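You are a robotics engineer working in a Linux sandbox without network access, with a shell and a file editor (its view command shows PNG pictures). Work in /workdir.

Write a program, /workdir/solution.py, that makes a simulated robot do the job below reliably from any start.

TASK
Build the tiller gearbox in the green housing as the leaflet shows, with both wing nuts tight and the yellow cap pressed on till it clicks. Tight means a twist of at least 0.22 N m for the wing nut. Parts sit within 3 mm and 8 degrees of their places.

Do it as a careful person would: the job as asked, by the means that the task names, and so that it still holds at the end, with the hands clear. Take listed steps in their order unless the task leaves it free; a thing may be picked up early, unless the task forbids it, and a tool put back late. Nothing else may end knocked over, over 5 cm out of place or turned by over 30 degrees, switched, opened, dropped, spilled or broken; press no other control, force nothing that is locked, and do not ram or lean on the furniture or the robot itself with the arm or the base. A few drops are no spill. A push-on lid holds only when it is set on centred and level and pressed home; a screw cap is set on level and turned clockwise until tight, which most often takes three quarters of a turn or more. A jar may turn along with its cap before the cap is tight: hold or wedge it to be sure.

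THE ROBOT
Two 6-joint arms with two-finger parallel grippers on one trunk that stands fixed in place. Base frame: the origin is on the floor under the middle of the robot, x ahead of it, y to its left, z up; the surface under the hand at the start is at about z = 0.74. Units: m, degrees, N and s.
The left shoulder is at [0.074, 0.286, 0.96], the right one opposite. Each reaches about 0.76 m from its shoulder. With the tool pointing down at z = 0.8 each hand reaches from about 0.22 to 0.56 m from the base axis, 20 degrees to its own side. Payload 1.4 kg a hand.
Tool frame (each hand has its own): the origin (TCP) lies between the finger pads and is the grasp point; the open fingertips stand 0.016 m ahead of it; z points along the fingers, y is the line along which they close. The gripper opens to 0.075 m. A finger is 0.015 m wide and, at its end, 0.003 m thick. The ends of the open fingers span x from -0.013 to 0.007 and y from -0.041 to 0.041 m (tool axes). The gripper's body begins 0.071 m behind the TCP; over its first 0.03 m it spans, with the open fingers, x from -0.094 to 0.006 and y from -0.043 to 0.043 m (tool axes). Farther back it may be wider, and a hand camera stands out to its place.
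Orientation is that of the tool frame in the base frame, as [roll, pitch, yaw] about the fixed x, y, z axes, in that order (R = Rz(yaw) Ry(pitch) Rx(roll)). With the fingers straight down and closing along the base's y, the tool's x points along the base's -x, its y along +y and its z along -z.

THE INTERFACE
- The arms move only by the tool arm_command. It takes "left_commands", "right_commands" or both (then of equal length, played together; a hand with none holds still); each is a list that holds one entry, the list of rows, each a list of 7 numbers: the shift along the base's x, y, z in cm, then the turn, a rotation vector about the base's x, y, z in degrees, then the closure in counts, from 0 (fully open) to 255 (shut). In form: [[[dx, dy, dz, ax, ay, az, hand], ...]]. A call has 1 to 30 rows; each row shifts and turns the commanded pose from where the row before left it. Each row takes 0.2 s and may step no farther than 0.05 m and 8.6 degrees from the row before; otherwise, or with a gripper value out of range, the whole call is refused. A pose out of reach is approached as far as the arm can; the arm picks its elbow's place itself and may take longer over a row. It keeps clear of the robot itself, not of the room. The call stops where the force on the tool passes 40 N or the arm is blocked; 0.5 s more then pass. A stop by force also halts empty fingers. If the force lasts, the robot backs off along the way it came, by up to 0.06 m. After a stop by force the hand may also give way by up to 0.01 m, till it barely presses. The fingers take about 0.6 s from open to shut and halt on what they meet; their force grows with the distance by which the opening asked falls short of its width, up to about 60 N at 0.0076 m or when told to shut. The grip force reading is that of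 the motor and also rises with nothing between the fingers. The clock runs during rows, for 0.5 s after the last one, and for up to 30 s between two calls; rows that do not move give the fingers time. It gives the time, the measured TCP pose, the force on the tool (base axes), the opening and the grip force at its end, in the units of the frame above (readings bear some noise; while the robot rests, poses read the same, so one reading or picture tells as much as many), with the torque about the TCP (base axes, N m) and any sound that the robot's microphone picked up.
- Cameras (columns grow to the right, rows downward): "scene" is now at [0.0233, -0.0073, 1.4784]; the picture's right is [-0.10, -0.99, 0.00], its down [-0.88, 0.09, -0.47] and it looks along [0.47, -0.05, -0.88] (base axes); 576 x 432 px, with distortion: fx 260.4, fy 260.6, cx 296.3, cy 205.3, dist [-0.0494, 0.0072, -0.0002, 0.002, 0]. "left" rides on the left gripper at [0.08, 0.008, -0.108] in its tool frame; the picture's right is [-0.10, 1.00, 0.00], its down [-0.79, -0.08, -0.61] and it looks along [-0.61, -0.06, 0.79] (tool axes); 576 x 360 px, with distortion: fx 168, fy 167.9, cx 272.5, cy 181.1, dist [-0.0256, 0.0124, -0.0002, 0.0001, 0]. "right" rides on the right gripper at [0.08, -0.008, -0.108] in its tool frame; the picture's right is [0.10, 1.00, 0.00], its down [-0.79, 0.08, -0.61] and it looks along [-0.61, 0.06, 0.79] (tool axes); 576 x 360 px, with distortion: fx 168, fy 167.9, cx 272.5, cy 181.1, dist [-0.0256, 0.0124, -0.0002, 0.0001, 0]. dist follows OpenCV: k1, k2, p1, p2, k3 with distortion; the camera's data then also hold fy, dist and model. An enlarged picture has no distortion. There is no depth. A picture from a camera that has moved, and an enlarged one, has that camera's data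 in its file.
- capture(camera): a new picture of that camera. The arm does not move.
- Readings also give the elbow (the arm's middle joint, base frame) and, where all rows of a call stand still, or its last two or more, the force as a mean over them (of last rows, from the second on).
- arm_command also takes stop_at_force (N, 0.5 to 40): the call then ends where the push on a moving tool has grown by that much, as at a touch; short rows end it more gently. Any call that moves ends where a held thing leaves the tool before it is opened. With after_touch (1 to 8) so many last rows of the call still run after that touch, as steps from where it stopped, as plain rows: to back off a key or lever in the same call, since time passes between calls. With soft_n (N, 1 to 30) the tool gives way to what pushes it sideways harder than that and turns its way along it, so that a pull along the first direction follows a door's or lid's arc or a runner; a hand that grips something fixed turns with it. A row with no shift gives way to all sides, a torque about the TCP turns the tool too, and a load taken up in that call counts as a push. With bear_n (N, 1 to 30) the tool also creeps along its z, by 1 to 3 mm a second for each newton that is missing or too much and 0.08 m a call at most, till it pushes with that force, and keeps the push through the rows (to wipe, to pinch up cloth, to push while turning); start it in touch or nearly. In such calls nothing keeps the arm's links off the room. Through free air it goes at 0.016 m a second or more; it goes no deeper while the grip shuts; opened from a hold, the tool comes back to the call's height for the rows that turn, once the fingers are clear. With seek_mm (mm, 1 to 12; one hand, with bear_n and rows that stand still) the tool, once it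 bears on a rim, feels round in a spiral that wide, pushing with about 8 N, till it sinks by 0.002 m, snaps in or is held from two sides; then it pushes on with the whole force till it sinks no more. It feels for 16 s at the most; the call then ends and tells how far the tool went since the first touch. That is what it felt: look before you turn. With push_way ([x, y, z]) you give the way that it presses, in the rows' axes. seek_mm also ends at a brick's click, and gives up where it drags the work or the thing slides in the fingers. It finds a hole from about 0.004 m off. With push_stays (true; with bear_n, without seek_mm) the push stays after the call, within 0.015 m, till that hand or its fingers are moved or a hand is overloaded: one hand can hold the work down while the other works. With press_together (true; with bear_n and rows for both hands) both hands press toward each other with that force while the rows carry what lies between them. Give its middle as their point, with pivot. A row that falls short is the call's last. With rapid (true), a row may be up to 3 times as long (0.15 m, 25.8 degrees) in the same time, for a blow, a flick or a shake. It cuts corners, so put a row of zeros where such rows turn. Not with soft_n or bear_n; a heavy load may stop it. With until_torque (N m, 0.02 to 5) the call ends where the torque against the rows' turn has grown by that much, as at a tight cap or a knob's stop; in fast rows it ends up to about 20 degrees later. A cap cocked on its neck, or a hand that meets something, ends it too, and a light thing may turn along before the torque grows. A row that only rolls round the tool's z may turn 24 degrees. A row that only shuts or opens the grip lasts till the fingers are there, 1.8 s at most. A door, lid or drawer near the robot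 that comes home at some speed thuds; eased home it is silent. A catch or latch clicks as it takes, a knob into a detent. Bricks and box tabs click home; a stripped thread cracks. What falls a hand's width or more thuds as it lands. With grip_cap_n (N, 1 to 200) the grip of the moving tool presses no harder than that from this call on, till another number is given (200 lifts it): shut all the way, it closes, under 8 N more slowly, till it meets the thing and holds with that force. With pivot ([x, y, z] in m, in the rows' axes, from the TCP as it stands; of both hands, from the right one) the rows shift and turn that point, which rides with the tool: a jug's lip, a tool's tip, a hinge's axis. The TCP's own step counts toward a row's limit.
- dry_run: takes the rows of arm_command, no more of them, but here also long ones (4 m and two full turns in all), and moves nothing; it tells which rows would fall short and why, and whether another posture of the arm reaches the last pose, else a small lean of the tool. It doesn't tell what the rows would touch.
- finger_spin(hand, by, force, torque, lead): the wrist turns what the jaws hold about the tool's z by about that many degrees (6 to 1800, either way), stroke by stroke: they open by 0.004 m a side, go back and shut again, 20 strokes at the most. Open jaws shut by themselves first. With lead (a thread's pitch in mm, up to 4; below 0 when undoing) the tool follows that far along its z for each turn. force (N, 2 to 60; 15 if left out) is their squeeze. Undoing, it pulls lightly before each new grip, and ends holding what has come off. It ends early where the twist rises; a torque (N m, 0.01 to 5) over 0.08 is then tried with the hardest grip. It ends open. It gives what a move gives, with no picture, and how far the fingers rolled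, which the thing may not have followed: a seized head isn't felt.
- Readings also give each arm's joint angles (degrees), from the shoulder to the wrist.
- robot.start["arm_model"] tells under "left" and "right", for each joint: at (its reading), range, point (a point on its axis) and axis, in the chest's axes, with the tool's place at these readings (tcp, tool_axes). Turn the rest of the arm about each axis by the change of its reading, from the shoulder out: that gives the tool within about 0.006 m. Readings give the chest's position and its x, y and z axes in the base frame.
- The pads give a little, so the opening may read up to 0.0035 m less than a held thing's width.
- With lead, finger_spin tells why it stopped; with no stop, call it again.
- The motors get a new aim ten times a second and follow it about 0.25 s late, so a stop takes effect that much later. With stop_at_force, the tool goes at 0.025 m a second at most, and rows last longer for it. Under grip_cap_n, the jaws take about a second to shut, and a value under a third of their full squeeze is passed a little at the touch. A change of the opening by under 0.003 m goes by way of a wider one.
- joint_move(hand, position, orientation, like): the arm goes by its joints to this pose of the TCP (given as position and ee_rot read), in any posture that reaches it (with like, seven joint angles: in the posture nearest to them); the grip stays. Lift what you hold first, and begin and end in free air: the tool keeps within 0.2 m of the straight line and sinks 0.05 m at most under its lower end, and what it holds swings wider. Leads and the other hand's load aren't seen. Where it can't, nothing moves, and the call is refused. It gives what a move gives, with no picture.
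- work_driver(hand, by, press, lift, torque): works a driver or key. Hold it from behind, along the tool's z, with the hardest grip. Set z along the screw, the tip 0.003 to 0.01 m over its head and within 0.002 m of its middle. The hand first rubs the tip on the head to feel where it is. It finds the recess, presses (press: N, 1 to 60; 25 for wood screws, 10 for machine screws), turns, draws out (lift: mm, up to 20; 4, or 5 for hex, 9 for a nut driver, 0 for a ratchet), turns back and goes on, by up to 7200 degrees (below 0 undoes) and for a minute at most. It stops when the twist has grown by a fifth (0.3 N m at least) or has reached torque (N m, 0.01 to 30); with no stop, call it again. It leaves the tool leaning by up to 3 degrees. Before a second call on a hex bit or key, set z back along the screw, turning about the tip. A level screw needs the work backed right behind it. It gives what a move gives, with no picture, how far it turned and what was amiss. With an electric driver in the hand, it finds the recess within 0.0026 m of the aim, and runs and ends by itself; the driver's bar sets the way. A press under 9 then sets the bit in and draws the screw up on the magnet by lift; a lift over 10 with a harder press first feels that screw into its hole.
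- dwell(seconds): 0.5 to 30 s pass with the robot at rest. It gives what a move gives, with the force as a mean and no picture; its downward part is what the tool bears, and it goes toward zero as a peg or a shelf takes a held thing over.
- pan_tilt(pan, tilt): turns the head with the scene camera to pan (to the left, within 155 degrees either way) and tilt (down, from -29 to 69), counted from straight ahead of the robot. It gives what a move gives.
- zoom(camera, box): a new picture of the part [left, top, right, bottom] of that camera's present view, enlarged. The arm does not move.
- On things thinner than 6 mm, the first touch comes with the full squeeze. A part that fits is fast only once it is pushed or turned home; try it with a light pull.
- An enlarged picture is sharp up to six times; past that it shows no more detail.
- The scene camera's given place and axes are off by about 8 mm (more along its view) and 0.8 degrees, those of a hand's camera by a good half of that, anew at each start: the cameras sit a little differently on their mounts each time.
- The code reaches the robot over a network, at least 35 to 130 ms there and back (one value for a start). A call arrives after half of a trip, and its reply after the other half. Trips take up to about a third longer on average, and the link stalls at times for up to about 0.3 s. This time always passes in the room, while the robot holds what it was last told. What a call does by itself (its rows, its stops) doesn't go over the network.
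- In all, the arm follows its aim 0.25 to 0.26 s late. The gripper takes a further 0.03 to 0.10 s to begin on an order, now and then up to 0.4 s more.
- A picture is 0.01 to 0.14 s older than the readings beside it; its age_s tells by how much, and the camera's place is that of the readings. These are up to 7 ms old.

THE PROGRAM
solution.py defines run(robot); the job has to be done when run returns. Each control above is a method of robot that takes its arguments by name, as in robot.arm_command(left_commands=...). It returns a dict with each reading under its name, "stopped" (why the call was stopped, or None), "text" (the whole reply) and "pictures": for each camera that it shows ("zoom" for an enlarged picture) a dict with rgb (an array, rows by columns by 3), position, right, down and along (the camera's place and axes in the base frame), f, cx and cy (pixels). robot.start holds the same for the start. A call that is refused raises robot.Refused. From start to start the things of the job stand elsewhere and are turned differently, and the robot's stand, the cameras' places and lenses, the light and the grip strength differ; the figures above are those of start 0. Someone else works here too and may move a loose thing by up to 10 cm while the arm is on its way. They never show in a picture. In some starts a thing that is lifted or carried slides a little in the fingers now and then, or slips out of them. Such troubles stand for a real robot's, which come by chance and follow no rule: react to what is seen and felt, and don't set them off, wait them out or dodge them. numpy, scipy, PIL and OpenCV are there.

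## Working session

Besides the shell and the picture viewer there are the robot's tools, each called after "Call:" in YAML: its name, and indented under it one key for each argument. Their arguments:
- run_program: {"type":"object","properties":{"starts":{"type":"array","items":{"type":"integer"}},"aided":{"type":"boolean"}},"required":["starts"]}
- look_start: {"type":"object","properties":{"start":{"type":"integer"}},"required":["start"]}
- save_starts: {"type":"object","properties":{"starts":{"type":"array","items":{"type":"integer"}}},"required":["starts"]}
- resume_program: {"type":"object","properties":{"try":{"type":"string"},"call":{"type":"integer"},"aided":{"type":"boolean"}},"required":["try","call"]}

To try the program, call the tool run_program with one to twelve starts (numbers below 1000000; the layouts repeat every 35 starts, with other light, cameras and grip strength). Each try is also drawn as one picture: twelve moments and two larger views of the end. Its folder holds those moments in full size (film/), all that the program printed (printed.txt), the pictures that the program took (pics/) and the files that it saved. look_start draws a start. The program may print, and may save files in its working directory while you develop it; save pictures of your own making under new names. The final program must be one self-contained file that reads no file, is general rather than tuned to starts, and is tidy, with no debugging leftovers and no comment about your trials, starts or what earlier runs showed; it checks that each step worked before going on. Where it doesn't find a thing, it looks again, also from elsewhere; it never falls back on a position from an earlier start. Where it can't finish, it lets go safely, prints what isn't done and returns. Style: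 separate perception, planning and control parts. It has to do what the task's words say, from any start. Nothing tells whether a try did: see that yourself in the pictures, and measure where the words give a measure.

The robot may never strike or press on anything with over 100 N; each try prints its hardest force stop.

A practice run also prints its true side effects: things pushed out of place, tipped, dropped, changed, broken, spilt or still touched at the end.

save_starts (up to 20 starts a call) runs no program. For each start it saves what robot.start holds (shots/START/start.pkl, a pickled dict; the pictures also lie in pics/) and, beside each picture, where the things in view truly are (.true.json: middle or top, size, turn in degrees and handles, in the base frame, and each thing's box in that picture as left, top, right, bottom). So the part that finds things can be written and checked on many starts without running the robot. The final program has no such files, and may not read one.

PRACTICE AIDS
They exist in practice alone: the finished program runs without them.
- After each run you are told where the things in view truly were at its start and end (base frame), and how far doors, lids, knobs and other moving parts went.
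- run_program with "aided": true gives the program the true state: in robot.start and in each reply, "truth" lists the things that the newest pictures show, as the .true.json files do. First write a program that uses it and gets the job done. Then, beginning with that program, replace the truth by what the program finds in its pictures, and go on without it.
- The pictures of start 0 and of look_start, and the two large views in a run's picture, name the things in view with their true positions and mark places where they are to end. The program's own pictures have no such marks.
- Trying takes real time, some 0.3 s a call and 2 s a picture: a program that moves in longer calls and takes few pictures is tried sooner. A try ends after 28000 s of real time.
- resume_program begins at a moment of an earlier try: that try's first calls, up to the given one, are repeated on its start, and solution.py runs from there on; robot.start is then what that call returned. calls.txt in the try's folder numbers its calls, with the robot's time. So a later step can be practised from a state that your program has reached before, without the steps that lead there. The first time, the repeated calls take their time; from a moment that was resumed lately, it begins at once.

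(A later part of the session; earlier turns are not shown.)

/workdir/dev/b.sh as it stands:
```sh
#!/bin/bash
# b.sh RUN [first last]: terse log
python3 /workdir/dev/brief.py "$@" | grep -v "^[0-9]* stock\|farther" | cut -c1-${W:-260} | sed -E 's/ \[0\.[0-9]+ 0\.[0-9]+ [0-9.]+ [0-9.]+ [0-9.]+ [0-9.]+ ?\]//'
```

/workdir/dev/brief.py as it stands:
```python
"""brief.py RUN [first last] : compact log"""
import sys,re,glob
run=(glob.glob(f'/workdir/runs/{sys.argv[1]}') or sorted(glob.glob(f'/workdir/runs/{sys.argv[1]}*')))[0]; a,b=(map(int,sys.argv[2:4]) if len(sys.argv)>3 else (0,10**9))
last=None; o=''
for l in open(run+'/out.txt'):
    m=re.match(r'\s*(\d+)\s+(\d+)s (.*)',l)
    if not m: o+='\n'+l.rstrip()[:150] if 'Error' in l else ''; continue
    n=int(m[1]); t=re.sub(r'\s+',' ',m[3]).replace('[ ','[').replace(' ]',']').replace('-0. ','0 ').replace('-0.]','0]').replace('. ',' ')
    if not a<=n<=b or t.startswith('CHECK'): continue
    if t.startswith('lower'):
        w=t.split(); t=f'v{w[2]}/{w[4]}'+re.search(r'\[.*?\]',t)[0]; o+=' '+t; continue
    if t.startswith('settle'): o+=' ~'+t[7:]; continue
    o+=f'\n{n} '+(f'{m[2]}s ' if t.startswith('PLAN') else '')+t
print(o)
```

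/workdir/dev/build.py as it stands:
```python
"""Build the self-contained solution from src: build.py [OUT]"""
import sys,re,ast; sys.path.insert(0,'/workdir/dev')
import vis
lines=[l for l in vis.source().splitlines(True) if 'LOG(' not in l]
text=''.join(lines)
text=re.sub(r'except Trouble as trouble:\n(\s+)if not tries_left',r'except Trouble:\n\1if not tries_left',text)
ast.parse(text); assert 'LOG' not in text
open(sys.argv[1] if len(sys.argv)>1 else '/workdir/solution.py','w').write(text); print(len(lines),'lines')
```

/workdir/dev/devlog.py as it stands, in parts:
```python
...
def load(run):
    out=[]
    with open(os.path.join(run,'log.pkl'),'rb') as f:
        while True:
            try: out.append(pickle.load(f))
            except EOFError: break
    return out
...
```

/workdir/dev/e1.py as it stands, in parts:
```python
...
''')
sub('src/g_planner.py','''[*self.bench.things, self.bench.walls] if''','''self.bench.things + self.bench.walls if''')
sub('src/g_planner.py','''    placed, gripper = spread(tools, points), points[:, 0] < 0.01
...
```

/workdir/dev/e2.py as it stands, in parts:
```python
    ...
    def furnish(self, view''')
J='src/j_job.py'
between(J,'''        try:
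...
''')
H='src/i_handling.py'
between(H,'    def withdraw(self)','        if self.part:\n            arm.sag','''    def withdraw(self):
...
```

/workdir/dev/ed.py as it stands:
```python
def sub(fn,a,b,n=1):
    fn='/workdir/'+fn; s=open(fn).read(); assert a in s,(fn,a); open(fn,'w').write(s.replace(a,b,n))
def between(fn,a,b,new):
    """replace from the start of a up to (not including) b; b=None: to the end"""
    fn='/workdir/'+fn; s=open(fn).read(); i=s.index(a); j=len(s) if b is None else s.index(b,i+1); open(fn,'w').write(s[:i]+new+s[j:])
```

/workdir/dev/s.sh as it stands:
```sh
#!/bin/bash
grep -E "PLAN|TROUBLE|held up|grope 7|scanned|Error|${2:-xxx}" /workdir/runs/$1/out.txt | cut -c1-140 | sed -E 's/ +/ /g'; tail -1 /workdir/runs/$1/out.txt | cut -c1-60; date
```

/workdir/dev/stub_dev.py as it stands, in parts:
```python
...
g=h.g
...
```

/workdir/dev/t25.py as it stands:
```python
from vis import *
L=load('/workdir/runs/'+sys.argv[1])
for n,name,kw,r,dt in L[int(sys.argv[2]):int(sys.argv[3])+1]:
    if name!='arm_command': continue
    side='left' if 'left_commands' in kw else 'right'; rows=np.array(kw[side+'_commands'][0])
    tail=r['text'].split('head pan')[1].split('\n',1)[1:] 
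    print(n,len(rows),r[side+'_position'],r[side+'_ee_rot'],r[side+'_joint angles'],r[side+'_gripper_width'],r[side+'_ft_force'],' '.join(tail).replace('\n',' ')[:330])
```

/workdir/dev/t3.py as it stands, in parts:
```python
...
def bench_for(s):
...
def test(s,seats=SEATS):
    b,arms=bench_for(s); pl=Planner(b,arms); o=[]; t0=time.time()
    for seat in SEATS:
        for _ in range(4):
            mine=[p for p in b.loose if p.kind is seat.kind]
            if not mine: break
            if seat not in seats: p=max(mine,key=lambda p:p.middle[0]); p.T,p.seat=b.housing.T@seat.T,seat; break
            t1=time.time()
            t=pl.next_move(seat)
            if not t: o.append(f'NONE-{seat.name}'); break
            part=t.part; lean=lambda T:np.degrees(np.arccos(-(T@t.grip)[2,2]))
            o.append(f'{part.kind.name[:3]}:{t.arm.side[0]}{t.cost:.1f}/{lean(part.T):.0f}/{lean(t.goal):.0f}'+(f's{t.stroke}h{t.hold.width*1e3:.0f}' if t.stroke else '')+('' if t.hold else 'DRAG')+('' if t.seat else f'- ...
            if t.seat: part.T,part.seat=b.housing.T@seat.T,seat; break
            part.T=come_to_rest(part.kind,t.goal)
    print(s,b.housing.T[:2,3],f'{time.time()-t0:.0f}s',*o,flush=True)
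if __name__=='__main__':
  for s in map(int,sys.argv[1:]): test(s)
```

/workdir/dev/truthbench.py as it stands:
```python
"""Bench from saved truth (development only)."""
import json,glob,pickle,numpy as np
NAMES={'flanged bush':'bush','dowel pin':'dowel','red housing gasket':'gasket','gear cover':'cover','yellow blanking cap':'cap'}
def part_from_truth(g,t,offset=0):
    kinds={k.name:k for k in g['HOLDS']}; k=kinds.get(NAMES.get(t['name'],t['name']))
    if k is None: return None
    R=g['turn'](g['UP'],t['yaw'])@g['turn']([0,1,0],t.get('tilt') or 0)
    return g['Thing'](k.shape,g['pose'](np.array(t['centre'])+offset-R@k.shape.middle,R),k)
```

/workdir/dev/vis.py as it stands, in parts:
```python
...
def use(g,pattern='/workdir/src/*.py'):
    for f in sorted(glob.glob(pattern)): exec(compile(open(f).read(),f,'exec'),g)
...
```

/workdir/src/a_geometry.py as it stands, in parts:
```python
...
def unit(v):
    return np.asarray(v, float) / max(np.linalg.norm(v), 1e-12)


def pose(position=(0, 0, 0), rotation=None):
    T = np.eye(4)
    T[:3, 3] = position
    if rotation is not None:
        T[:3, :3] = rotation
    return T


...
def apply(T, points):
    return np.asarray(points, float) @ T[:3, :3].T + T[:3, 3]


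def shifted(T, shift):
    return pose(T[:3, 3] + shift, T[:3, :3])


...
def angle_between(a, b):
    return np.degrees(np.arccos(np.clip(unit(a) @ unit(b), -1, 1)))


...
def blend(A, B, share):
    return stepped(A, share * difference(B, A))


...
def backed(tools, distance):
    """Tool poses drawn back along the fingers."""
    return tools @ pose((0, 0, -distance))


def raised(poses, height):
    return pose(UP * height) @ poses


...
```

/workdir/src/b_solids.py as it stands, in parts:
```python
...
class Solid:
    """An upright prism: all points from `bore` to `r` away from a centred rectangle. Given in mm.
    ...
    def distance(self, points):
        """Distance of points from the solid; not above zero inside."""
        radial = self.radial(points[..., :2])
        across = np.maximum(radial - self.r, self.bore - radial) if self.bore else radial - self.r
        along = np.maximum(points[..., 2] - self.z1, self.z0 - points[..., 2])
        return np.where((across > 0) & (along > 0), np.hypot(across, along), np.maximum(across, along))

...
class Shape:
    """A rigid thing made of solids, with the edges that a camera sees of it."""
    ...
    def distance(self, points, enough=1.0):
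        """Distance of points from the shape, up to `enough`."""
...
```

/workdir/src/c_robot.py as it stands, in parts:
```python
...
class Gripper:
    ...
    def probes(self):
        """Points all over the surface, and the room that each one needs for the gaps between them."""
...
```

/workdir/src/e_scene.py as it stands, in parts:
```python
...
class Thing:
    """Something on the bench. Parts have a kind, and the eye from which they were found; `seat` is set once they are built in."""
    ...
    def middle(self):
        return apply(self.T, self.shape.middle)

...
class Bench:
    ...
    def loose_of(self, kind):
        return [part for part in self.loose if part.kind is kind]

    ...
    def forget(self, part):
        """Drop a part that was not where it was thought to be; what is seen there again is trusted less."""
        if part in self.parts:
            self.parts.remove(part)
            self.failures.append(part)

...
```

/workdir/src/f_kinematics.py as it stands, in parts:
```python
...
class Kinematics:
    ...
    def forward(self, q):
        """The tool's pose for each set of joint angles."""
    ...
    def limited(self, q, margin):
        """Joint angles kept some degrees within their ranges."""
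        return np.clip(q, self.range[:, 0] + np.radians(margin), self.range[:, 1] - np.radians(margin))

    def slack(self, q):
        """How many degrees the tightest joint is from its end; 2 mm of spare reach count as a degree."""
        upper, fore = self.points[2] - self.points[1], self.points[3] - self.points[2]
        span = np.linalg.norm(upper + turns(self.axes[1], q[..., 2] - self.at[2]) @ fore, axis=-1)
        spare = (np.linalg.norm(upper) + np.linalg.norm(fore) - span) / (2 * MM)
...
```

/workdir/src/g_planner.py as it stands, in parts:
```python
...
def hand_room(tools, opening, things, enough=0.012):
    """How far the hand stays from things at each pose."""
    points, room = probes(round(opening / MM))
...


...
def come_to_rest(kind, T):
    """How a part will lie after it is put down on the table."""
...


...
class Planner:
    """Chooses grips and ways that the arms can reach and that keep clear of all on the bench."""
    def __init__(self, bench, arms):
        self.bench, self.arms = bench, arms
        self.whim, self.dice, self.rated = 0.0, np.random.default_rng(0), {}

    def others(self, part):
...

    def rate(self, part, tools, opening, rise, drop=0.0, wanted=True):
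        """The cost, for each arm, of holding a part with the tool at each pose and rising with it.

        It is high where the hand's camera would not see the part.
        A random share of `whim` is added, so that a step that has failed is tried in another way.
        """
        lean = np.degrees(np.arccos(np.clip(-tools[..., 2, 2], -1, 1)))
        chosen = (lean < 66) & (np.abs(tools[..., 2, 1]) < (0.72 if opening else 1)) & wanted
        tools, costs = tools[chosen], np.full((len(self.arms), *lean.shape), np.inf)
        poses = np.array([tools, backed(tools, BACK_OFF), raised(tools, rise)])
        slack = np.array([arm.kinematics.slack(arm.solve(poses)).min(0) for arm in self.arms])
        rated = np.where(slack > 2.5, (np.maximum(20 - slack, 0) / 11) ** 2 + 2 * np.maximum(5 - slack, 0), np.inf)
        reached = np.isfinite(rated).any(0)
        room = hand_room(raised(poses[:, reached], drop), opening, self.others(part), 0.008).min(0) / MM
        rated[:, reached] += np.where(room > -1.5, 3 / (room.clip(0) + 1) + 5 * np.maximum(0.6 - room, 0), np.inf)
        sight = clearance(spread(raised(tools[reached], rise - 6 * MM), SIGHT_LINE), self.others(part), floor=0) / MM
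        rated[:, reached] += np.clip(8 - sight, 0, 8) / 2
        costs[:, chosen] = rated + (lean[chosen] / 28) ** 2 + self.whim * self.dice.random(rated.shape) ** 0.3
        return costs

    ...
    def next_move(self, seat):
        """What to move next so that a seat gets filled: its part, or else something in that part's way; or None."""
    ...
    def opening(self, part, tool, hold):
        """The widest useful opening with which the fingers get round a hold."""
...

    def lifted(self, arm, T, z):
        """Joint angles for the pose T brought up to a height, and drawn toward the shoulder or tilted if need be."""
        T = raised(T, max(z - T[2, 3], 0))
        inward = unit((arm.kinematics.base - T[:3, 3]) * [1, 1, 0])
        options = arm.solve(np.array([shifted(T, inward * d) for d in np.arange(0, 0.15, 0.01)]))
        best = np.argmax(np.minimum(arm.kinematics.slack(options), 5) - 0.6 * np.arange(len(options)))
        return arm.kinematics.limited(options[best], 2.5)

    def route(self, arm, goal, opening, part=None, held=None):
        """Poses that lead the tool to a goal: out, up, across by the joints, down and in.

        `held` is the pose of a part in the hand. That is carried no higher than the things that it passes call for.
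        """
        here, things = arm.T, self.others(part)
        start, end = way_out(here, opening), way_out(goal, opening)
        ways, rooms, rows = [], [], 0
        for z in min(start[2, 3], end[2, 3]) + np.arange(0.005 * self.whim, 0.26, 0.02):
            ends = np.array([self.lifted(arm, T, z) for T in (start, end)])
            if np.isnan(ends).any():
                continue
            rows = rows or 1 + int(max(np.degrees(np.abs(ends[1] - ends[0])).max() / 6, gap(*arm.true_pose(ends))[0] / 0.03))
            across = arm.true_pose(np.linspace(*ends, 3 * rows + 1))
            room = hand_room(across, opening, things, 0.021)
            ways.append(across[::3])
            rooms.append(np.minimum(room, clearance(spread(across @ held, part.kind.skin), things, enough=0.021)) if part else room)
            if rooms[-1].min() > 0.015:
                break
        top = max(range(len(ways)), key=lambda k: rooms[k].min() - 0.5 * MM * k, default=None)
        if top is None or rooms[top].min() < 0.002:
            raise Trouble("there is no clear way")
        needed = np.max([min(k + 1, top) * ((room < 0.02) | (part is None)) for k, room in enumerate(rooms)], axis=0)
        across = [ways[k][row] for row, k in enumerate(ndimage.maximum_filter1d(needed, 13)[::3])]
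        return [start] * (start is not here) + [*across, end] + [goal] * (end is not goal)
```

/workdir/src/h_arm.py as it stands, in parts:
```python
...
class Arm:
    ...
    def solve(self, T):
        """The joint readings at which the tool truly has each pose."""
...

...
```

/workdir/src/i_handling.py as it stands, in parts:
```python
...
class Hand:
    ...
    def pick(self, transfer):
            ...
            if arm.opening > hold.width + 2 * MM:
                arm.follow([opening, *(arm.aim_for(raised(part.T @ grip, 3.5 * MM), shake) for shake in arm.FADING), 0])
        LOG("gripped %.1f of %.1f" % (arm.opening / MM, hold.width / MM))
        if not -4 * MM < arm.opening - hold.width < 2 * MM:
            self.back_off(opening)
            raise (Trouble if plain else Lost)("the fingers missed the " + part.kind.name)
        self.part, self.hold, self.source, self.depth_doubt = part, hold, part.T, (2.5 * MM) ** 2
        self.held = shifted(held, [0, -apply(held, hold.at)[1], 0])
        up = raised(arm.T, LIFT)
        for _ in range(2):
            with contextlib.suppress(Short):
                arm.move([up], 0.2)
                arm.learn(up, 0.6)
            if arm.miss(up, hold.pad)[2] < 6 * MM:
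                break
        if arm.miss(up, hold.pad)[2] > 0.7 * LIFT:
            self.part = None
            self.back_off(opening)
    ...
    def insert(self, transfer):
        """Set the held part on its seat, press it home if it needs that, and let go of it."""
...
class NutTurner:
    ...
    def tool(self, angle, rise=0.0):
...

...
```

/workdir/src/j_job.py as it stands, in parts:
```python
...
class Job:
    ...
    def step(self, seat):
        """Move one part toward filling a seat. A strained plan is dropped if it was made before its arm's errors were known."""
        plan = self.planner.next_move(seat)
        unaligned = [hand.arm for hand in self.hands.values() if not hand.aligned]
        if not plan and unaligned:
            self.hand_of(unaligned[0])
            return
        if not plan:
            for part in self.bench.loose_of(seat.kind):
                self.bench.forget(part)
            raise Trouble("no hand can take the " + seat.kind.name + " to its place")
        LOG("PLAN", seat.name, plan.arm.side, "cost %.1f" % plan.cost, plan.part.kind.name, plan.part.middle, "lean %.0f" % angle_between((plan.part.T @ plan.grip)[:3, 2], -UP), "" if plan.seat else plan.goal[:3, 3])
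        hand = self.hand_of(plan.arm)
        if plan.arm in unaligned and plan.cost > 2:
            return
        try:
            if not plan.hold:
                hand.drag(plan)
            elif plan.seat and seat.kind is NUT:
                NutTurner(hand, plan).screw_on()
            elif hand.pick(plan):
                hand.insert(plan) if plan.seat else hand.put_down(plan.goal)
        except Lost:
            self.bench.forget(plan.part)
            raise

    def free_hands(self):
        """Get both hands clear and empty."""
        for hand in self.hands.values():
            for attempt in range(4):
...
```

```bash
cd /workdir; cat > dev/t30.py <<'E'
"""all 'robot's body' shortfalls in the logs, with my model's room"""
import sys,glob,re,pickle; sys.path.insert(0,'/workdir/dev')
import vis,devlog; vis.use(globals())
np.set_printoptions(precision=3,suppress=True,linewidth=200)
rd=lambda r,s: pose(r[s+'_position'],Rotation.from_euler('xyz',r[s+'_ee_rot'],degrees=True).as_matrix())
bad,good=[],[]
for f in sorted(glob.glob('/workdir/runs/*/log.pkl')):
    for e in devlog.load(f[:-8]):
        n,name,kw,r=e[:4]
        for s in ('left','right'):
            if s+'_commands' in kw and name=='arm_command':
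                (bad if "robot's body" in r['text'] else good).append((f[14:-8],n,s,rd(r,s),np.array(r[s+'_joint angles']),r[s+'_gripper_width'],re.findall(r'short by [^)]*',r['text'])))
pickle.dump((bad,good),open('/tmp/short.pkl','wb'))
plate=Thing(Shape([Solid(1,105,130,half=(155,445))],50),pose(TABLE_Z*UP))
for run,n,s,T,q,w,t in bad:
    pts,room=probes(round(w/MM)); d=plate.shape.distance(apply(inv(plate.T)@T,pts),0.2); k=np.where(pts[:,0]<0.01,d,9).argmin(); c=np.where(pts[:,0]>0.01,d,9).argmin()
    print(run,n,s[0],T[:3,3],q.round(0)[[0,1,3,4,5,6]],'grip %.0f'%(d[k]/MM),(pts[k]/MM).round(),'cam %.0f'%(d[c]/MM),t[0][9:15])
E
python3 dev/t30.py; rm -f view/*; ls runs/058_start61/film
```

```text
005_start0 73 r [ 0.253 -0.397  0.88 ] [-27. -27. 150.  28.  90.  -1.] grip 64 [  6. -58. -38.] cam 46 0.02 m
005_start0 75 r [ 0.252 -0.397  0.88 ] [-27. -27. 150.  28.  90.  -1.] grip 64 [  6. -58. -38.] cam 46 0.02 m
005_start0 81 r [ 0.272 -0.281  0.879] [  6. -24. 148.  31.  91.   0.] grip 96 [  6.  58. -38.] cam 53 0.013 
005_start0 83 r [ 0.272 -0.281  0.879] [  6. -24. 148.  31.  91.   0.] grip 96 [  6.  58. -38.] cam 53 0.019 
005_start0 117 l [0.26  0.242 0.899] [ 16. -25. 143.  38.  90.   0.] grip 89 [  6. -50. -21.] cam 78 0.008 
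020_start5 86 l [ 0.237 -0.054  0.826] [ 60.  15. 138. -20.  80.  -8.] grip 23 [  6. -43. -84.] cam 10 0.032 
040_start19 372 l [0.186 0.046 0.873] [ 41.  22. 114.  57.  64.  62.] grip 9 [ 6. 20. 16.] cam 123 0.014 
040_start19 390 l [0.186 0.043 0.87 ] [ 41.  23. 114.  57.  63.  60.] grip 10 [ 6. 20. 16.] cam 121 0.016 
040_start19 408 l [0.185 0.048 0.873] [ 41.  22. 114.  58.  64.  60.] grip 9 [ 6. 20. 16.] cam 123 0.016 
040_start19 426 l [0.185 0.046 0.871] [ 41.  22. 115.  57.  64.  61.] grip 9 [ 6. 20. 16.] cam 121 0.015 
040_start19 444 l [0.187 0.044 0.871] [ 41.  24. 113.  58.  64.  61.] grip 10 [ 6. 20. 16.] cam 121 0.013 
043_start19 452 l [0.172 0.043 0.758] [ 39.  38. 130.  21.  55.  74.] grip 29 [  6.  43. -84.] cam 9 0.004 
043_start19 472 l [0.173 0.037 0.759] [ 45.  35. 126.  26.  65.  67.] grip 27 [  6.  43. -84.] cam 7 0.004 
043_start19 497 l [0.168 0.041 0.774] [ 43.  37. 121.  36.  61.  63.] grip 25 [  6.  43. -62.] cam 24 0.004 
048_start3 45 l [0.285 0.134 0.828] [ 68.  36. 124.  34. 156.   9.] grip -6 [ -44.  -31. -174.] cam -8 0.0 m 
048_start3 82 l [ 0.3   -0.016  0.824] [ 74.  33. 133. -26. 137. -59.] grip -6 [ -75.  -31. -148.] cam 39 0.001 
048_start3 84 l [ 0.282 -0.01   0.832] [ 77.  30. 134. -21. 139. -56.] grip -12 [ -75.  -31. -121.] cam 27 0.006 
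048_start3 86 l [ 0.281 -0.008  0.831] [ 77.  29. 134. -19. 138. -55.] grip -11 [ -75.  -31. -121.] cam 29 0.002 
048_start3 88 l [ 0.281 -0.008  0.831] [ 77.  29. 134. -19. 138. -55.] grip -11 [ -75.  -31. -121.] cam 29 0.009 
048_start3 119 l [0.334 0.034 0.822] [ 67.  35. 144. -49. 136. -72.] grip -9 [ -75.  -31. -174.] cam 66 0.0 m 
050_start3 75 l [ 0.315 -0.061  0.887] [ 78.  50. 116. -68. 167. -74.] grip -7 [ -13.  -31. -174.] cam 22 0.013 
057_start104 183 r [ 0.321 -0.058  0.761] [ 55.  28. 134.  -8. 127.  47.] grip 55 [ -13.   31. -200.] cam 37 0.007 
057_start104 184 r [ 0.32  -0.058  0.762] [ 55.  28. 134.  -7. 128.  48.] grip 55 [ -13.   31. -200.] cam 36 0.009 
058_start61 393 r [ 0.166 -0.039  0.879] [63. 37. 87. 79. 85. 11.] grip -7 [-5. 20. 16.] cam 123 0.019 
058_start61 411 r [ 0.169 -0.031  0.879] [64. 39. 84. 80. 86. 11.] grip -5 [ 1. 20. 16.] cam 123 0.04 m
058_start61 429 r [ 0.162 -0.039  0.879] [64. 37. 88. 79. 85. 12.] grip -8 [-5. 20. 16.] cam 122 0.023 
058_start61 447 r [ 0.164 -0.034  0.88 ] [64. 38. 86. 80. 85. 12.] grip -7 [-5. 20. 16.] cam 123 0.006 
058_start61 465 r [ 0.168 -0.035  0.879] [64. 38. 85. 80. 86. 11.] grip -6 [-2. 20. 16.] cam 123 0.04 m
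058_start61 483 r [ 0.165 -0.032  0.88 ] [64. 38. 85. 80. 85. 12.] grip -6 [-5. 20. 16.] cam 123 0.04 m
058_start61 501 r [ 0.167 -0.038  0.88 ] [64. 38. 86. 80. 86. 11.] grip -6 [-2. 20. 16.] cam 123 0.008 
058_start61 519 r [ 0.168 -0.034  0.879] [64. 38. 85. 80. 85. 11.] grip -6 [-2. 20. 16.] cam 123 0.004 
00_0s.png
01_50s.png
02_73s.png
03_139s.png
04_177s.png
05_224s.png
06_292s.png
07_365s.png
08_459s.png
09_569s.png
10_710s.png
11_880s.png
```

```bash
cd /workdir; cat > dev/t31.py <<'E'
"""routes to and from every pick: least room to the robot's plate along the whole path"""
from t3 import *
g['LOG']=lambda *a:None
def fine(path):
    out=[]
    for a,b in zip(path,path[1:]): out+=[blend(a,b,k/6) for k in range(6)]
    return np.array(out)
def put(arm,T): q=arm.solve(T); arm.joints=q; arm.read=arm.kinematics.forward(q)
def test(s,dx,only,verbose=False):
    b,arms=bench_for(s); pl=Planner(b,arms); o=[]
    for t in b.parts+b.fixed[:3]: t.T=shifted(t.T,(dx,0,0))
    for seat in SEATS:
        for _ in range(4):
            mine=b.loose_of(seat.kind)
            if not mine: break
            if min(p.middle[0] for p in mine)>only or max(p.middle[0] for p in mine)>only: p=max(mine,key=lambda p:p.middle[0]); p.T,p.seat=b.housing.T@seat.T,seat; break
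            t=pl.next_move(seat)
            if not t: o.append(f'NONE-{seat.name}'); break
            arm,part=t.arm,t.part; put(arm,arm.home); tool=part.T@t.grip; op=pl.opening(part,tool,t.hold) if t.hold else 0
            goal=backed(tool,BACK_OFF) if t.hold else raised(tool,0.02)
            try:
                path=[arm.T]+pl.route(arm,goal,op)+[goal]; r=hand_room(fine(path),op,[]).min()/MM; r2=hand_room(fine(path),op,pl.others(part)).min()/MM
            except Trouble: r=r2=-99
            if verbose: print(tool,np.degrees(arm.solve(tool))); [print(T[:3,3],np.degrees(arm.solve(T)).round(),hand_room(T,op,[])) for T in path[-6:]]
            o.append(f'{part.kind.name[:3]}{part.middle[:2].round(3)}:{arm.side[0]}{t.cost:.1f}/{angle_between(tool[:3,2],-UP):.0f} room {r:.0f} {r2:.0f}'+('' if t.hold else 'DRAG'))
            if t.seat: part.T,part.seat=b.housing.T@seat.T,seat; break
            part.T=come_to_rest(part.kind,t.goal)
    if o: print(s,dx,*o,flush=True)
if __name__=='__main__':
    for s in map(int,sys.argv[2:]): test(s,float(sys.argv[1]),0.255,len(sys.argv)==3)
E
python3 dev/t31.py -0.008 26
```

```text
[[-0.276  0.961  0.     0.251]
 [ 0.961  0.276  0.    -0.058]
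 [ 0.     0.    -1.     0.77 ]
 [ 0.     0.     0.     1.   ]] [ 63.124  50.953  80.101  48.952  89.999 -10.879]
[0.331 0.027 0.879] [46. 35. 81. 61. 90. -9.] 0.012
[ 0.308 -0.004  0.862] [ 52.  39.  80.  60.  90. -10.] 0.012
[ 0.281 -0.033  0.844] [ 58.  42.  78.  59.  90. -10.] 0.012
[ 0.251 -0.058  0.826] [ 63.  46.  76.  58.  90. -11.] 0.012
[ 0.251 -0.058  0.805] [ 63.  47.  78.  55.  90. -11.] 0.012
[ 0.251 -0.058  0.805] [ 63.  47.  78.  55.  90. -11.] 0.012
[[-0.     1.     0.     0.286]
 [ 1.     0.     0.     0.309]
 [ 0.     0.    -1.     0.77 ]
 [ 0.     0.     0.     1.   ]] [  9.007  13.88  144.556  21.572  89.999 -80.995]
[0.292 0.344 0.85 ] [ -1.   1. 135.  41.  90. -64.] 0.012
[0.292 0.332 0.835] [  2.   3. 137.  38.  90. -69.] 0.012
[0.29 0.32 0.82] [  6.   5. 139.  35.  90. -75.] 0.012
[0.286 0.309 0.805] [  9.   6. 142.  32.  90. -81.] 0.012
[0.286 0.309 0.805] [  9.   6. 142.  32.  90. -81.] 0.012
[0.286 0.309 0.805] [  9.   6. 142.  32.  90. -81.] 0.012
[[-0.509 -0.809 -0.294  0.198]
 [-0.701  0.588 -0.405 -0.009]
 [ 0.5    0.    -0.866  0.758]
 [ 0.     0.     0.     1.   ]] [61.692 65.253 68.46  76.063 86.161  6.667]
[ 0.201 -0.154  0.945] [ 43.  15. 103.  84.  87.   4.] 0.012
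[ 0.184 -0.141  0.94 ] [ 49.  17. 103.  84.  87.   5.] 0.012
[ 0.166 -0.13   0.934] [ 54.  20. 103.  85.  87.   5.] 0.012
[ 0.147 -0.121  0.929] [ 60.  22. 102.  85.  87.   5.] 0.012
[0.208 0.005 0.789] [61. 66. 59. 84. 86.  6.] 0.011097660680566423
[0.208 0.005 0.789] [61. 66. 59. 84. 86.  6.] 0.011097660680566423
26 -0.008 dow[ 0.251 -0.058]:l0.7/0 room 12 12 gas[0.242 0.28 ]:l1.1/0 room 12 12 win[ 0.196 -0.012]:r14.1/30 room -20 -20
```

```bash
cd /workdir; python3 - <<'E'
import sys; sys.path.insert(0,'dev')
from ed import *
between('src/g_planner.py','    def lifted(self, arm, T, z):','    def route(','''    def lifted(self, arm, T, z):
        """Joint angles for the pose T brought up to a height; if need be it is drawn toward the shoulder, but not against the robot, or tilted."""
        inward = unit((arm.kinematics.base - T[:3, 3]) * [1, 1, 0])
        shifts = np.outer(np.arange(0, 0.15, 0.01), inward) + max(z - T[2, 3], 0) * UP
        lines = np.array([[shifted(T, shift * share) for shift in shifts] for share in (0.25, 0.5, 0.75, 1)])
        options = arm.solve(lines[-1])
        merit = np.minimum(arm.kinematics.slack(options), 5) - 0.6 * np.arange(len(options))
        if merit.argmax():
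            merit[1:] -= 1000 * (hand_room(lines[:, 1:], arm.opening, []).min(0) < 0.003)
        return arm.kinematics.limited(options[merit.argmax()], 2.5)

''')
sub('src/g_planner.py','''        self.whim, self.dice, self.rated = 0.0, np.random.default_rng(0), {}''','''        self.whim, self.dice, self.rated, self.dead_ends = 0.0, np.random.default_rng(0), {}, []''')
sub('src/g_planner.py','''        It is high where the hand's camera would not see the part.
''','''        It is high where the hand's camera would not see the part, and near poses of which the arm has fallen short.
''')
sub('src/g_planner.py','''        reached = np.isfinite(rated).any(0)
''','''        for row, arm in zip(rated, self.arms):
            failed = [np.linalg.norm((tools - T) * [1, 1, 1, 5], axis=(1, 2)) < 0.3 for other, T in self.dead_ends if other is arm]
            row += np.array([0, 10, np.inf])[np.minimum(sum(failed), 2)]
        reached = np.isfinite(rated).any(0)
''')
sub('src/j_job.py','''            self.bench.forget(plan.part)
            raise
''','''            self.bench.forget(plan.part)
            raise
        except Short:
            self.planner.dead_ends.append((plan.arm, (plan.goal if hand.part else plan.part.T) @ plan.grip))
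            raise
''')
E
sed -n 60,91p src/f_kinematics.py; python3 dev/t31.py -0.008 26 | tail -7
(python3 dev/t31.py -0.008 7 19 24 29 33 3 0 4 5 6 8 9 > /tmp/a.txt &) ; python3 dev/t31.py 0.004 7 19 24 26 29 33 ; sleep 3; cat /tmp/a.txt
```

```text
        R = T[..., :3, :3] @ self.tool[:3, :3].T
        wrist = T[..., :3, 3] + R @ (self.wrist - self.tool[:3, 3]) - self.base
        first = signed_angle(self.axes[0], self.wrist - self.base, wrist)
        base_turn = turns(self.axes[0], first)
        wrist, R = undone(base_turn, wrist) + self.base, np.swapaxes(base_turn, -1, -2) @ R
        forward = np.sign(self.axes[5] @ self.tool[:3, 2]) * self.axes[5]
        pitch = signed_angle(hinge, forward, R @ forward)
        pitch_turn = turns(hinge, pitch)
        R = np.swapaxes(pitch_turn, -1, -2) @ R
        fifth = signed_angle(self.axes[4], forward, R @ forward)
        sixth = signed_angle(self.axes[5], self.axes[4], undone(turns(self.axes[4], fifth), R @ self.axes[4]))
        span = wrist - pitch_turn @ (self.wrist - self.points[3]) - self.points[1]
        upper, fore = self.points[2] - self.points[1], self.points[3] - self.points[2]
        bent = signed_angle(hinge, upper, fore)
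        cosine = ((span ** 2).sum(-1) - upper @ upper - fore @ fore) / (2 * np.linalg.norm(upper) * np.linalg.norm(fore))
        elbow = np.sign(bent) * np.arccos(np.where(np.abs(cosine) <= 1, cosine, np.nan)) - bent
        shoulder = signed_angle(hinge, upper + turns(hinge, elbow) @ fore, span)
        q = np.stack([first, shoulder, elbow, pitch - shoulder - elbow, fifth, sixth], -1) + self.at
        middle = self.range.mean(1)
        return middle + wrap(q - middle, 2 * np.pi)

    def limited(self, q, margin):
        """Joint angles kept some degrees within their ranges."""
        return np.clip(q, self.range[:, 0] + np.radians(margin), self.range[:, 1] - np.radians(margin))

    def slack(self, q):
        """How many degrees the tightest joint is from its end; 2 mm of spare reach count as a degree."""
        upper, fore = self.points[2] - self.points[1], self.points[3] - self.points[2]
        span = np.linalg.norm(upper + turns(self.axes[1], q[..., 2] - self.at[2]) @ fore, axis=-1)
        spare = (np.linalg.norm(upper) + np.linalg.norm(fore) - span) / (2 * MM)
        joints = np.degrees(np.minimum(q - self.range[:, 0], self.range[:, 1] - q).min(-1))
        return np.nan_to_num(np.min([joints, spare, self.FOLDED - np.degrees(q[..., 2])], axis=0), nan=-90)
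[ 0.307 -0.044  0.888] [44. 47. 65. 84. 87.  5.] 0.012
[ 0.282 -0.016  0.869] [50. 51. 62. 84. 87.  6.] 0.012
[0.253 0.008 0.849] [56. 56. 59. 85. 87.  6.] 0.012
[0.221 0.029 0.829] [61. 60. 56. 85. 86.  6.] 0.012
[0.208 0.005 0.789] [61. 66. 59. 84. 86.  6.] 0.011097660680566423
[0.208 0.005 0.789] [61. 66. 59. 84. 86.  6.] 0.011097660680566423
26 -0.008 dow[ 0.251 -0.058]:l0.7/0 room 12 12 gas[0.242 0.28 ]:l1.1/0 room 12 12 win[ 0.196 -0.012]:r14.1/30 room 11 11
7 0.004 bus[0.224 0.008]:r1.0/5 room 4 4 bus[ 0.207 -0.325]:r1.3/15 room 12 12 gas[0.254 0.28 ]:l1.0/0 room 12 12 win[ 0.2   -0.045]:r11.2/20 room 12 7
19 0.004 dow[ 0.212 -0.077]:r1.1/10 room 8 8 gas[0.254 0.33 ]:l1.0/0 room 12 12 win[0.177 0.044]:l11.1/30 room 10 5
24 0.004 bus[0.254 0.138]:l0.7/0 room 12 12 dow[ 0.206 -0.403]:r1.3/15 room 12 12 gas[0.254 0.28 ]:l1.0/0 room 12 12 win[0.248 0.081]:r4.1/10 room 12 12 win[ 0.204 -0.192]:r7.6/20 room 12 12
26 0.004 gas[0.254 0.28 ]:l1.0/0 room 12 12 win[ 0.208 -0.012]:r7.0/20 room 12 12
29 0.004 bus[ 0.223 -0.407]:r0.9/5 room 4 4 bus[ 0.202 -0.062]:l1.4/15 room 12 12 dou[ 0.21  -0.271]:r1.0/10 room 12 12 gas[0.254 0.33 ]:l1.0/0 room 12 12 win[0.191 0.186]:l8.5/20 room 12 12
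33 0.004 gas[0.254 0.23 ]:l1.2/0 room 12 12 win[ 0.212 -0.168]:r7.4/20 room 12 12 win[ 0.201 -0.115]:r11.9/20 room 12 12 win[ 0.254 -0.   ]:r2.8/5 room 12 12
7 -0.008 bus[0.212 0.008]:r1.2/10 room 12 12 bus[ 0.195 -0.325]:r1.9/20 room 12 12 gas[0.242 0.28 ]:l1.0/0 room 12 12 win[ 0.188 -0.045]:r22.8/25 room 9 0
19 -0.008 bus[0.251 0.025]:l0.7/0 room 12 12 dow[ 0.2   -0.077]:l1.3/15 room 12 12 gas[0.242 0.33 ]:l1.1/0 room 12 12 win[0.165 0.044]:l20.4/30 room 8 -1
24 -0.008 bus[0.242 0.138]:l0.7/0 room 9 9 dow[ 0.194 -0.403]:r1.4/15 room 12 12 gas[0.242 0.28 ]:l1.0/0 room 12 12 win[0.236 0.081]:r3.9/10 room -1 -1 win[ 0.192 -0.192]:r8.2/20 room 12 12
29 -0.008 bus[ 0.211 -0.407]:r1.2/10 room 12 12 bus[ 0.19  -0.062]:l2.2/20 room 12 12 dou[ 0.198 -0.271]:r1.3/15 room 12 11 gas[0.242 0.33 ]:l1.1/0 room 12 12 win[0.179 0.186]:l9.0/30 room 12 12
33 -0.008 dow[0.25  0.003]:l0.7/0 room 12 12 gas[0.242 0.23 ]:l1.3/0 room 12 12 win[ 0.2   -0.168]:r7.4/20 room 12 10 win[ 0.189 -0.115]:r11.8/25 room 12 12
3 -0.008 bus[0.23  0.105]:l0.7/0 room 6 6 dow[0.219 0.029]:l1.0/10 room 10 10 dow[ 0.2   -0.032]:l1.3/15 room 12 12
0 -0.008 win[ 0.224 -0.143]:r2.2/5 room 1 1
4 -0.008 bus[ 0.178 -0.138]:r3.6/25 room 12 12 gas[0.242 0.23 ]:l1.2/0 room 12 12 win[ 0.237 -0.024]:r2.9/5 room 4 4 cap[ 0.251 -0.226]:r3.3/1 room 12 12
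```

```bash
cd /workdir; python3 dev/t31.py -0.008 24 | sed -n 31,40p;  python3 dev/t31.py 0.004 29 | head -10
```

```text
[[-0.369 -0.927  0.065  0.235]
 [-0.913  0.375  0.161  0.077]
 [-0.174  0.    -0.985  0.76 ]
 [ 0.     0.     0.     1.   ]] [65.248 45.488 92.287 32.23  89.52  -2.713]
[0.289 0.012 0.909] [54. 26. 87. 56. 90. -2.] 0.012
[0.262 0.041 0.897] [59. 29. 86. 55. 90. -3.] 0.012
[0.23  0.067 0.884] [65. 32. 84. 53. 90. -3.] 0.012
[0.23  0.067 0.824] [65. 36. 92. 42. 90. -3.] -0.0013119243668920314
[0.232 0.072 0.794] [65. 40. 93. 37. 90. -3.] 0.0006395682017686696
[0.232 0.072 0.794] [65. 40. 93. 37. 90. -3.] 0.0006395682017686696
[[-0.275  0.961 -0.024  0.223]
 [ 0.958  0.276  0.084 -0.408]
 [ 0.087  0.    -0.996  0.771]
 [ 0.     0.     0.     1.   ]] [-42.475  17.951 140.133  26.181  87.391  31.419]
[ 0.23  -0.422  0.922] [-42.  -5. 122.  61.  88.  22.] 0.012
[ 0.228 -0.418  0.901] [-42.  -2. 125.  58.  88.  26.] 0.012
[ 0.225 -0.412  0.88 ] [-43.   1. 128.  55.  87.  31.] 0.012
[ 0.225 -0.412  0.82 ] [-43.   9. 136.  40.  87.  31.] 0.004450570927884262
[ 0.224 -0.411  0.806] [-43.  11. 137.  36.  87.  31.] 0.004090220250755788
[ 0.224 -0.411  0.806] [-43.  11. 137.  36.  87.  31.] 0.004090220250755788
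```

```bash
cd /workdir; W=250 dev/b.sh 058_start139 176 184; python3 dev/t25.py 058_start139 177 184 | cut -c1-300; W=250 dev/b.sh 058_start139 286 348
```

```text
176 fix 0.77 453 [-0.2 -0.5 0.2 -0.1 0.2 0]
176 check 0.65 229 [0.6 0.2 1 0.4 -0.5 -0.5]
176 299s PLAN double gear right cost 13.2 double gear [0.761 -0.348 0.773] lean 60 
178 find double gear 0.48 390 [2.1 -1.3 1.6 -0.1 -0.6 -0.2] ~[1.8 -2 2.1] ~[0.9 -0.3 0.6]
181 gripped 11.1 of 11.9
184 TROUBLE double gear the double gear is stuck
177 20 [0.7201, -0.3454, 0.8188] [-177.5, 57.8, -161.4] [-7.9, 63.4, 0.0, 61.7, -0.8, 70.3, -14.6] 0.0299 [6.0, -0.2, -1.1] 
179 12 [0.75, -0.3365, 0.7963] [-177.5, 58.0, -161.2] [-6.7, 75.1, 0.0, 43.7, 5.3, 71.0, -13.9] 0.0299 [-0.3, 1.8, 0.8] 
180 8 [0.7509, -0.3382, 0.7978] [-177.0, 58.0, -160.7] [-6.8, 75.4, 0.0, 42.7, 5.9, 71.0, -14.3] 0.0299 [-0.9, -0.3, -0.3] 
181 1 [0.7519, -0.3383, 0.7986] [-176.7, 58.4, -160.4] [-6.8, 75.3, 0.0, 42.9, 5.4, 71.0, -14.3] 0.0111 [0.9, -0.3, 0.7] 
182 4 [0.7417, -0.3371, 0.8017] [-179.3, 55.3, -162.7] [-6.8, 73.8, 0.0, 42.9, 10.3, 71.0, -14.3] 0.011 [8.7, -1.6, -4.4] 
183 3 [0.7402, -0.3369, 0.8052] [-179.5, 55.0, -162.8] [-6.8, 73.2, 0.0, 43.1, 11.0, 71.1, -14.2] 0.011 [-0.4, 0.2, -3.8] 
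184 10 [0.7093, -0.3434, 0.819] [-179.8, 54.4, -163.4] [-7.8, 62.3, 0.0, 61.2, 4.6, 70.6, -14.8] 0.0301 [1.0, -0.5, 0.0] 

286 check 0.49 84
286 445s PLAN near dowel right cost 15.2 dowel [0.665 -0.028 0.752] lean 45 
289 find dowel 0.54 125 [-2.3 -2.4 3 0.3 0.3 0] ~[0.3 -1.2 -0.3]
291 gripped 8.9 of 10.0
294 held dowel 0.69 82 [-1.6 -0.1 1.8 1.3 -0.1 -1.3]
296 held dowel 0.65 76 [-0.5 0.1 0.7 -1.2 -1.7 1.2]
297 fix 0.73 532 [-1.3 -0.9 0.1 0.3 0.1 -0.1] ~[-0.2 0 -2.1]
299 held dowel 0.54 80 [-0.2 -0.1 0.3 1.1 0.5 -1.]
300 fix 0.71 546 [0.49 0.22 0.21 0.13 0.32 0.31] v9.0/8.1[0.4 0.2] v8.7/1.1[0.7 0]
302 sounded -1.0 -> -1.6 ~[1.1 0.8 0.4] ~[-1.2 -1.2 -0.8] ~[-0.6 0.2 -1.3]
306 held dowel 0.45 82 [-0.8 -0.1 1.4 0.3 -0.2 -0.3]
307 fix 0.73 536 [-0.3 -0.5 -0.1 0.1 0 0.] v10.5/7.9[-1.5 -0.8] v10.5/0.9[-4.8 -2.3]
309 sounded 0.8 -> 0.8
310 grope 3 [2.3 -0.1 -4.5] [1.2 0.3 0.] v1.7/-2.5[-1.1 -0.2]
313 fix 0.71 623 [-1.1 1.5 0.5 0.2 0 0.4]
314 check 0.63 81 [0.2 -0.5 0.4 -0.6 -0.6 8.]
314 488s PLAN gasket left cost 1.6 gasket [0.406 0.321 0.758] lean 10 
317 find gasket 0.77 396 [-1.9 4.1 -3.1 0.4 0.1 -0.1] ~[-0.5 1.5 0.9] ~[1.3 -0.4 1.6] ~[0.1 0.4 0.3]
321 gripped 7.9 of 8.9
323 held gasket 0.68 327 [-0.6 0 -0.1 -0.3 0.2 0.2]
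325 held gasket 0.66 327 [-0.1 0.1 -0.1 0.4 0.2 -0.1]
326 fix 0.63 467 [-1.8 -2.8 1.7 0 0 -0.5]
327 witness 0.75 0.73 347 [-0.3 0 0.3] [0 -0.8 1.3 -0.8 -0.4 -0.4] [1.54 0.23 1.87 0.56 0.74 0.51] ~[-0.4 1.5 -3.5 -0.4 1.5 -2.9] ~[0.3 -1 1 -0.3 -1 1.9] ~[-0.1 -0.5 -1.3 -0.5 -0.5 -1.1]
331 held gasket 0.65 324 [-0.1 -0.1 -0.2 0.1 0 -0.1]
332 fix 0.65 380 [0.5 1.7 -0.9 0.4 -0.1 0.3]
333 witness 0.76 0.73 343 [-0.3 0 0.2] [0 0.7 0.1 -0.5 -0.4 -0.3] [1.5 0.24 1.9 0.6 0.77 0.52] v34.4/32.4[-0.3 0.3] v34.2/25.4[-1.6 0.1]
336 grope 3 [-1.2 1.4 -34.1] [-0.6 0.6 0.2]
337 grope 4.5 [0 -1.3 -32.3] [-1.1 0.5 -0.1]
338 grope 6 [-0.4 -2.2 -26.4] [-0.3 -0.6 -0.4] v23.4/19.4[-1.5 -1.5] v15.5/12.4[-1.6 0.3] v7.7/5.4[-0.8 0.4] v6.4/-1.6[-1.7 -0.7]
343 grope 3 [-0.9 0.9 -6.5] [-1.1 1.5 1.6]
344 grope 4.5 [-0.8 0.3 -6.4] [-3.4 1.4 0.6]
345 grope 6 [-0.9 0.5 -6.6] [0 -0.3 1.]
346 grope 7.5 [-1 0.5 -6.8] [0.5 0.6 1.8]
348 fix 0.64 237 [0.3 0.5 1.8 0.2 -0.6 0.]
348 check 0.67 293 [-0.1 -0.3 -1 0 0.2 0]
348 549s PLAN cover left cost 2.3 cover [0.585 0.28 0.762] lean 25 
```

```bash
cd /workdir; python3 - <<'E'
import sys; sys.path.insert(0,'dev')
from ed import *
sub('src/i_handling.py','''        up = raised(arm.T, LIFT)
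        for _ in range(2):''','''        up = raised(arm.T, LIFT)
        for _ in range(4):''')
E
cp -r src keep/src_058; python3 dev/build.py keep/solution_058.py; python3 dev/lint.py keep/solution_058.py
```

```text
2581 lines
unused local edges eye
unused local rate row
undefined set()
longest line 154
```

Call:
run_program:
  starts: [68,55]

```text
start 68: the program ran to its end; ended at 1279 s after 635 calls; force stops 0; side effects: none; picture: runs/059_start68/film.png
truly, at the start (base frame, m): flanged bush middle [0.428, -0.399, 0.76], turned -89.0 degrees; flanged bush middle [0.294, -0.436, 0.76], turned 38.0 degrees; flanged bush middle [0.446, -0.312, 0.76], turned 65.0 degrees; input pinion middle [0.549, -0.078, 0.78], turned -53.0 degrees; double gear middle [0.314, -0.183, 0.784], turned 35.0 degrees; output gear middle [0.462, -0.123, 0.774], turned 63.0 degrees; dowel pin middle [0.543, -0.196, 0.752], turned -7.0 degrees; dowel pin middle [0.258, 0.003, 0.752], turned 66.0 degrees; red housing gasket middle [0.25, 0.23, 0.758], turned -90.0 degrees; gear cover middle [0.449, 0.148, 0.761], turned -13.0 degrees; wing nut middle [0.208, -0.168, 0.749], turned 150.0 degrees; wing nut middle [0.197, -0.115, 0.749], turned -169.0 degrees; yellow blanking cap middle [0.47, -0.471, 0.754], turned 137.0 degrees; gearbox leaflet middle [0.696, -0.114, 0.873], turned -91.0 degrees
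truly, at the end (base frame, m): flanged bush middle [0.369, -0.02, 0.765], turned 180.0 degrees; flanged bush middle [0.369, -0.108, 0.765], turned 82.0 degrees; flanged bush middle [0.369, -0.062, 0.765], turned 41.0 degrees; input pinion middle [0.369, -0.02, 0.797], turned -134.0 degrees; double gear middle [0.37, -0.062, 0.789], turned -22.0 degrees; output gear middle [0.369, -0.108, 0.801], turned 3.0 degrees; dowel pin middle [0.425, -0.07, 0.786], turned -179.0 degrees; dowel pin middle [0.315, -0.07, 0.786], turned -166.0 degrees; red housing gasket middle [0.37, -0.07, 0.785], turned 90.0 degrees; gear cover middle [0.37, -0.07, 0.807], turned -90.0 degrees; wing nut middle [0.37, 0.026, 0.818], turned -100.0 degrees; wing nut middle [0.37, -0.166, 0.818], turned -77.0 degrees; yellow blanking cap middle [0.37, -0.062, 0.825], turned -147.0 degrees
At the cover: the cover does not go in.
The gearbox is built.

start 55: the program ran to its end; ended at 1318 s after 650 calls; force stops 0; side effects: none; picture: runs/059_start55/film.png
truly, at the start (base frame, m): flanged bush middle [0.519, -0.317, 0.76], turned -64.0 degrees; flanged bush middle [0.717, -0.398, 0.751], turned -39.0 degrees; flanged bush middle [0.404, -0.057, 0.751], turned -55.0 degrees; input pinion middle [0.369, -0.004, 0.78], turned -128.0 degrees; double gear middle [0.734, -0.299, 0.772], turned 95.0 degrees; output gear middle [0.523, -0.44, 0.784], turned 53.0 degrees; dowel pin middle [0.437, -0.103, 0.752], turned -34.0 degrees; dowel pin middle [0.471, -0.353, 0.761], turned 76.0 degrees; red housing gasket middle [0.4, 0.33, 0.758], turned -90.0 degrees; gear cover middle [0.626, 0.401, 0.761], turned 21.0 degrees; wing nut middle [0.678, 0.228, 0.749], turned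 -160.0 degrees; wing nut middle [0.646, 0.005, 0.749], turned -46.0 degrees; yellow blanking cap middle [0.33, -0.237, 0.745], turned -65.0 degrees
truly, at the end (base frame, m): flanged bush middle [0.52, 0.038, 0.765], turned -63.0 degrees; flanged bush middle [0.521, -0.008, 0.765], turned -41.0 degrees; flanged bush middle [0.52, 0.08, 0.765], turned -39.0 degrees; input pinion middle [0.52, 0.08, 0.797], turned -74.0 degrees; output gear middle [0.521, -0.008, 0.801], turned 39.0 degrees; dowel pin middle [0.575, 0.03, 0.786], turned -57.0 degrees; dowel pin middle [0.465, 0.03, 0.786], turned 129.0 degrees; red housing gasket middle [0.52, 0.03, 0.785], turned 90.0 degrees; gear cover middle [0.52, 0.03, 0.807], turned -90.0 degrees; wing nut middle [0.52, 0.126, 0.818], turned 121.0 degrees; wing nut middle [0.641, -0.01, 0.748], turned -11.0 degrees; yellow blanking cap middle [0.33, -0.237, 0.745], turned -65.0 degrees
At the cover: the cover is not where it was seen.
At the right wing nut: no hand can take the wing nut to its place.
At the right wing nut: no hand can take the wing nut to its place.
At the right wing nut: no hand can take the wing nut to its place.
At the right wing nut: no hand can take the wing nut to its place.
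No wing nut is to be seen anywhere on the bench.
Not done: right wing nut, cap
```

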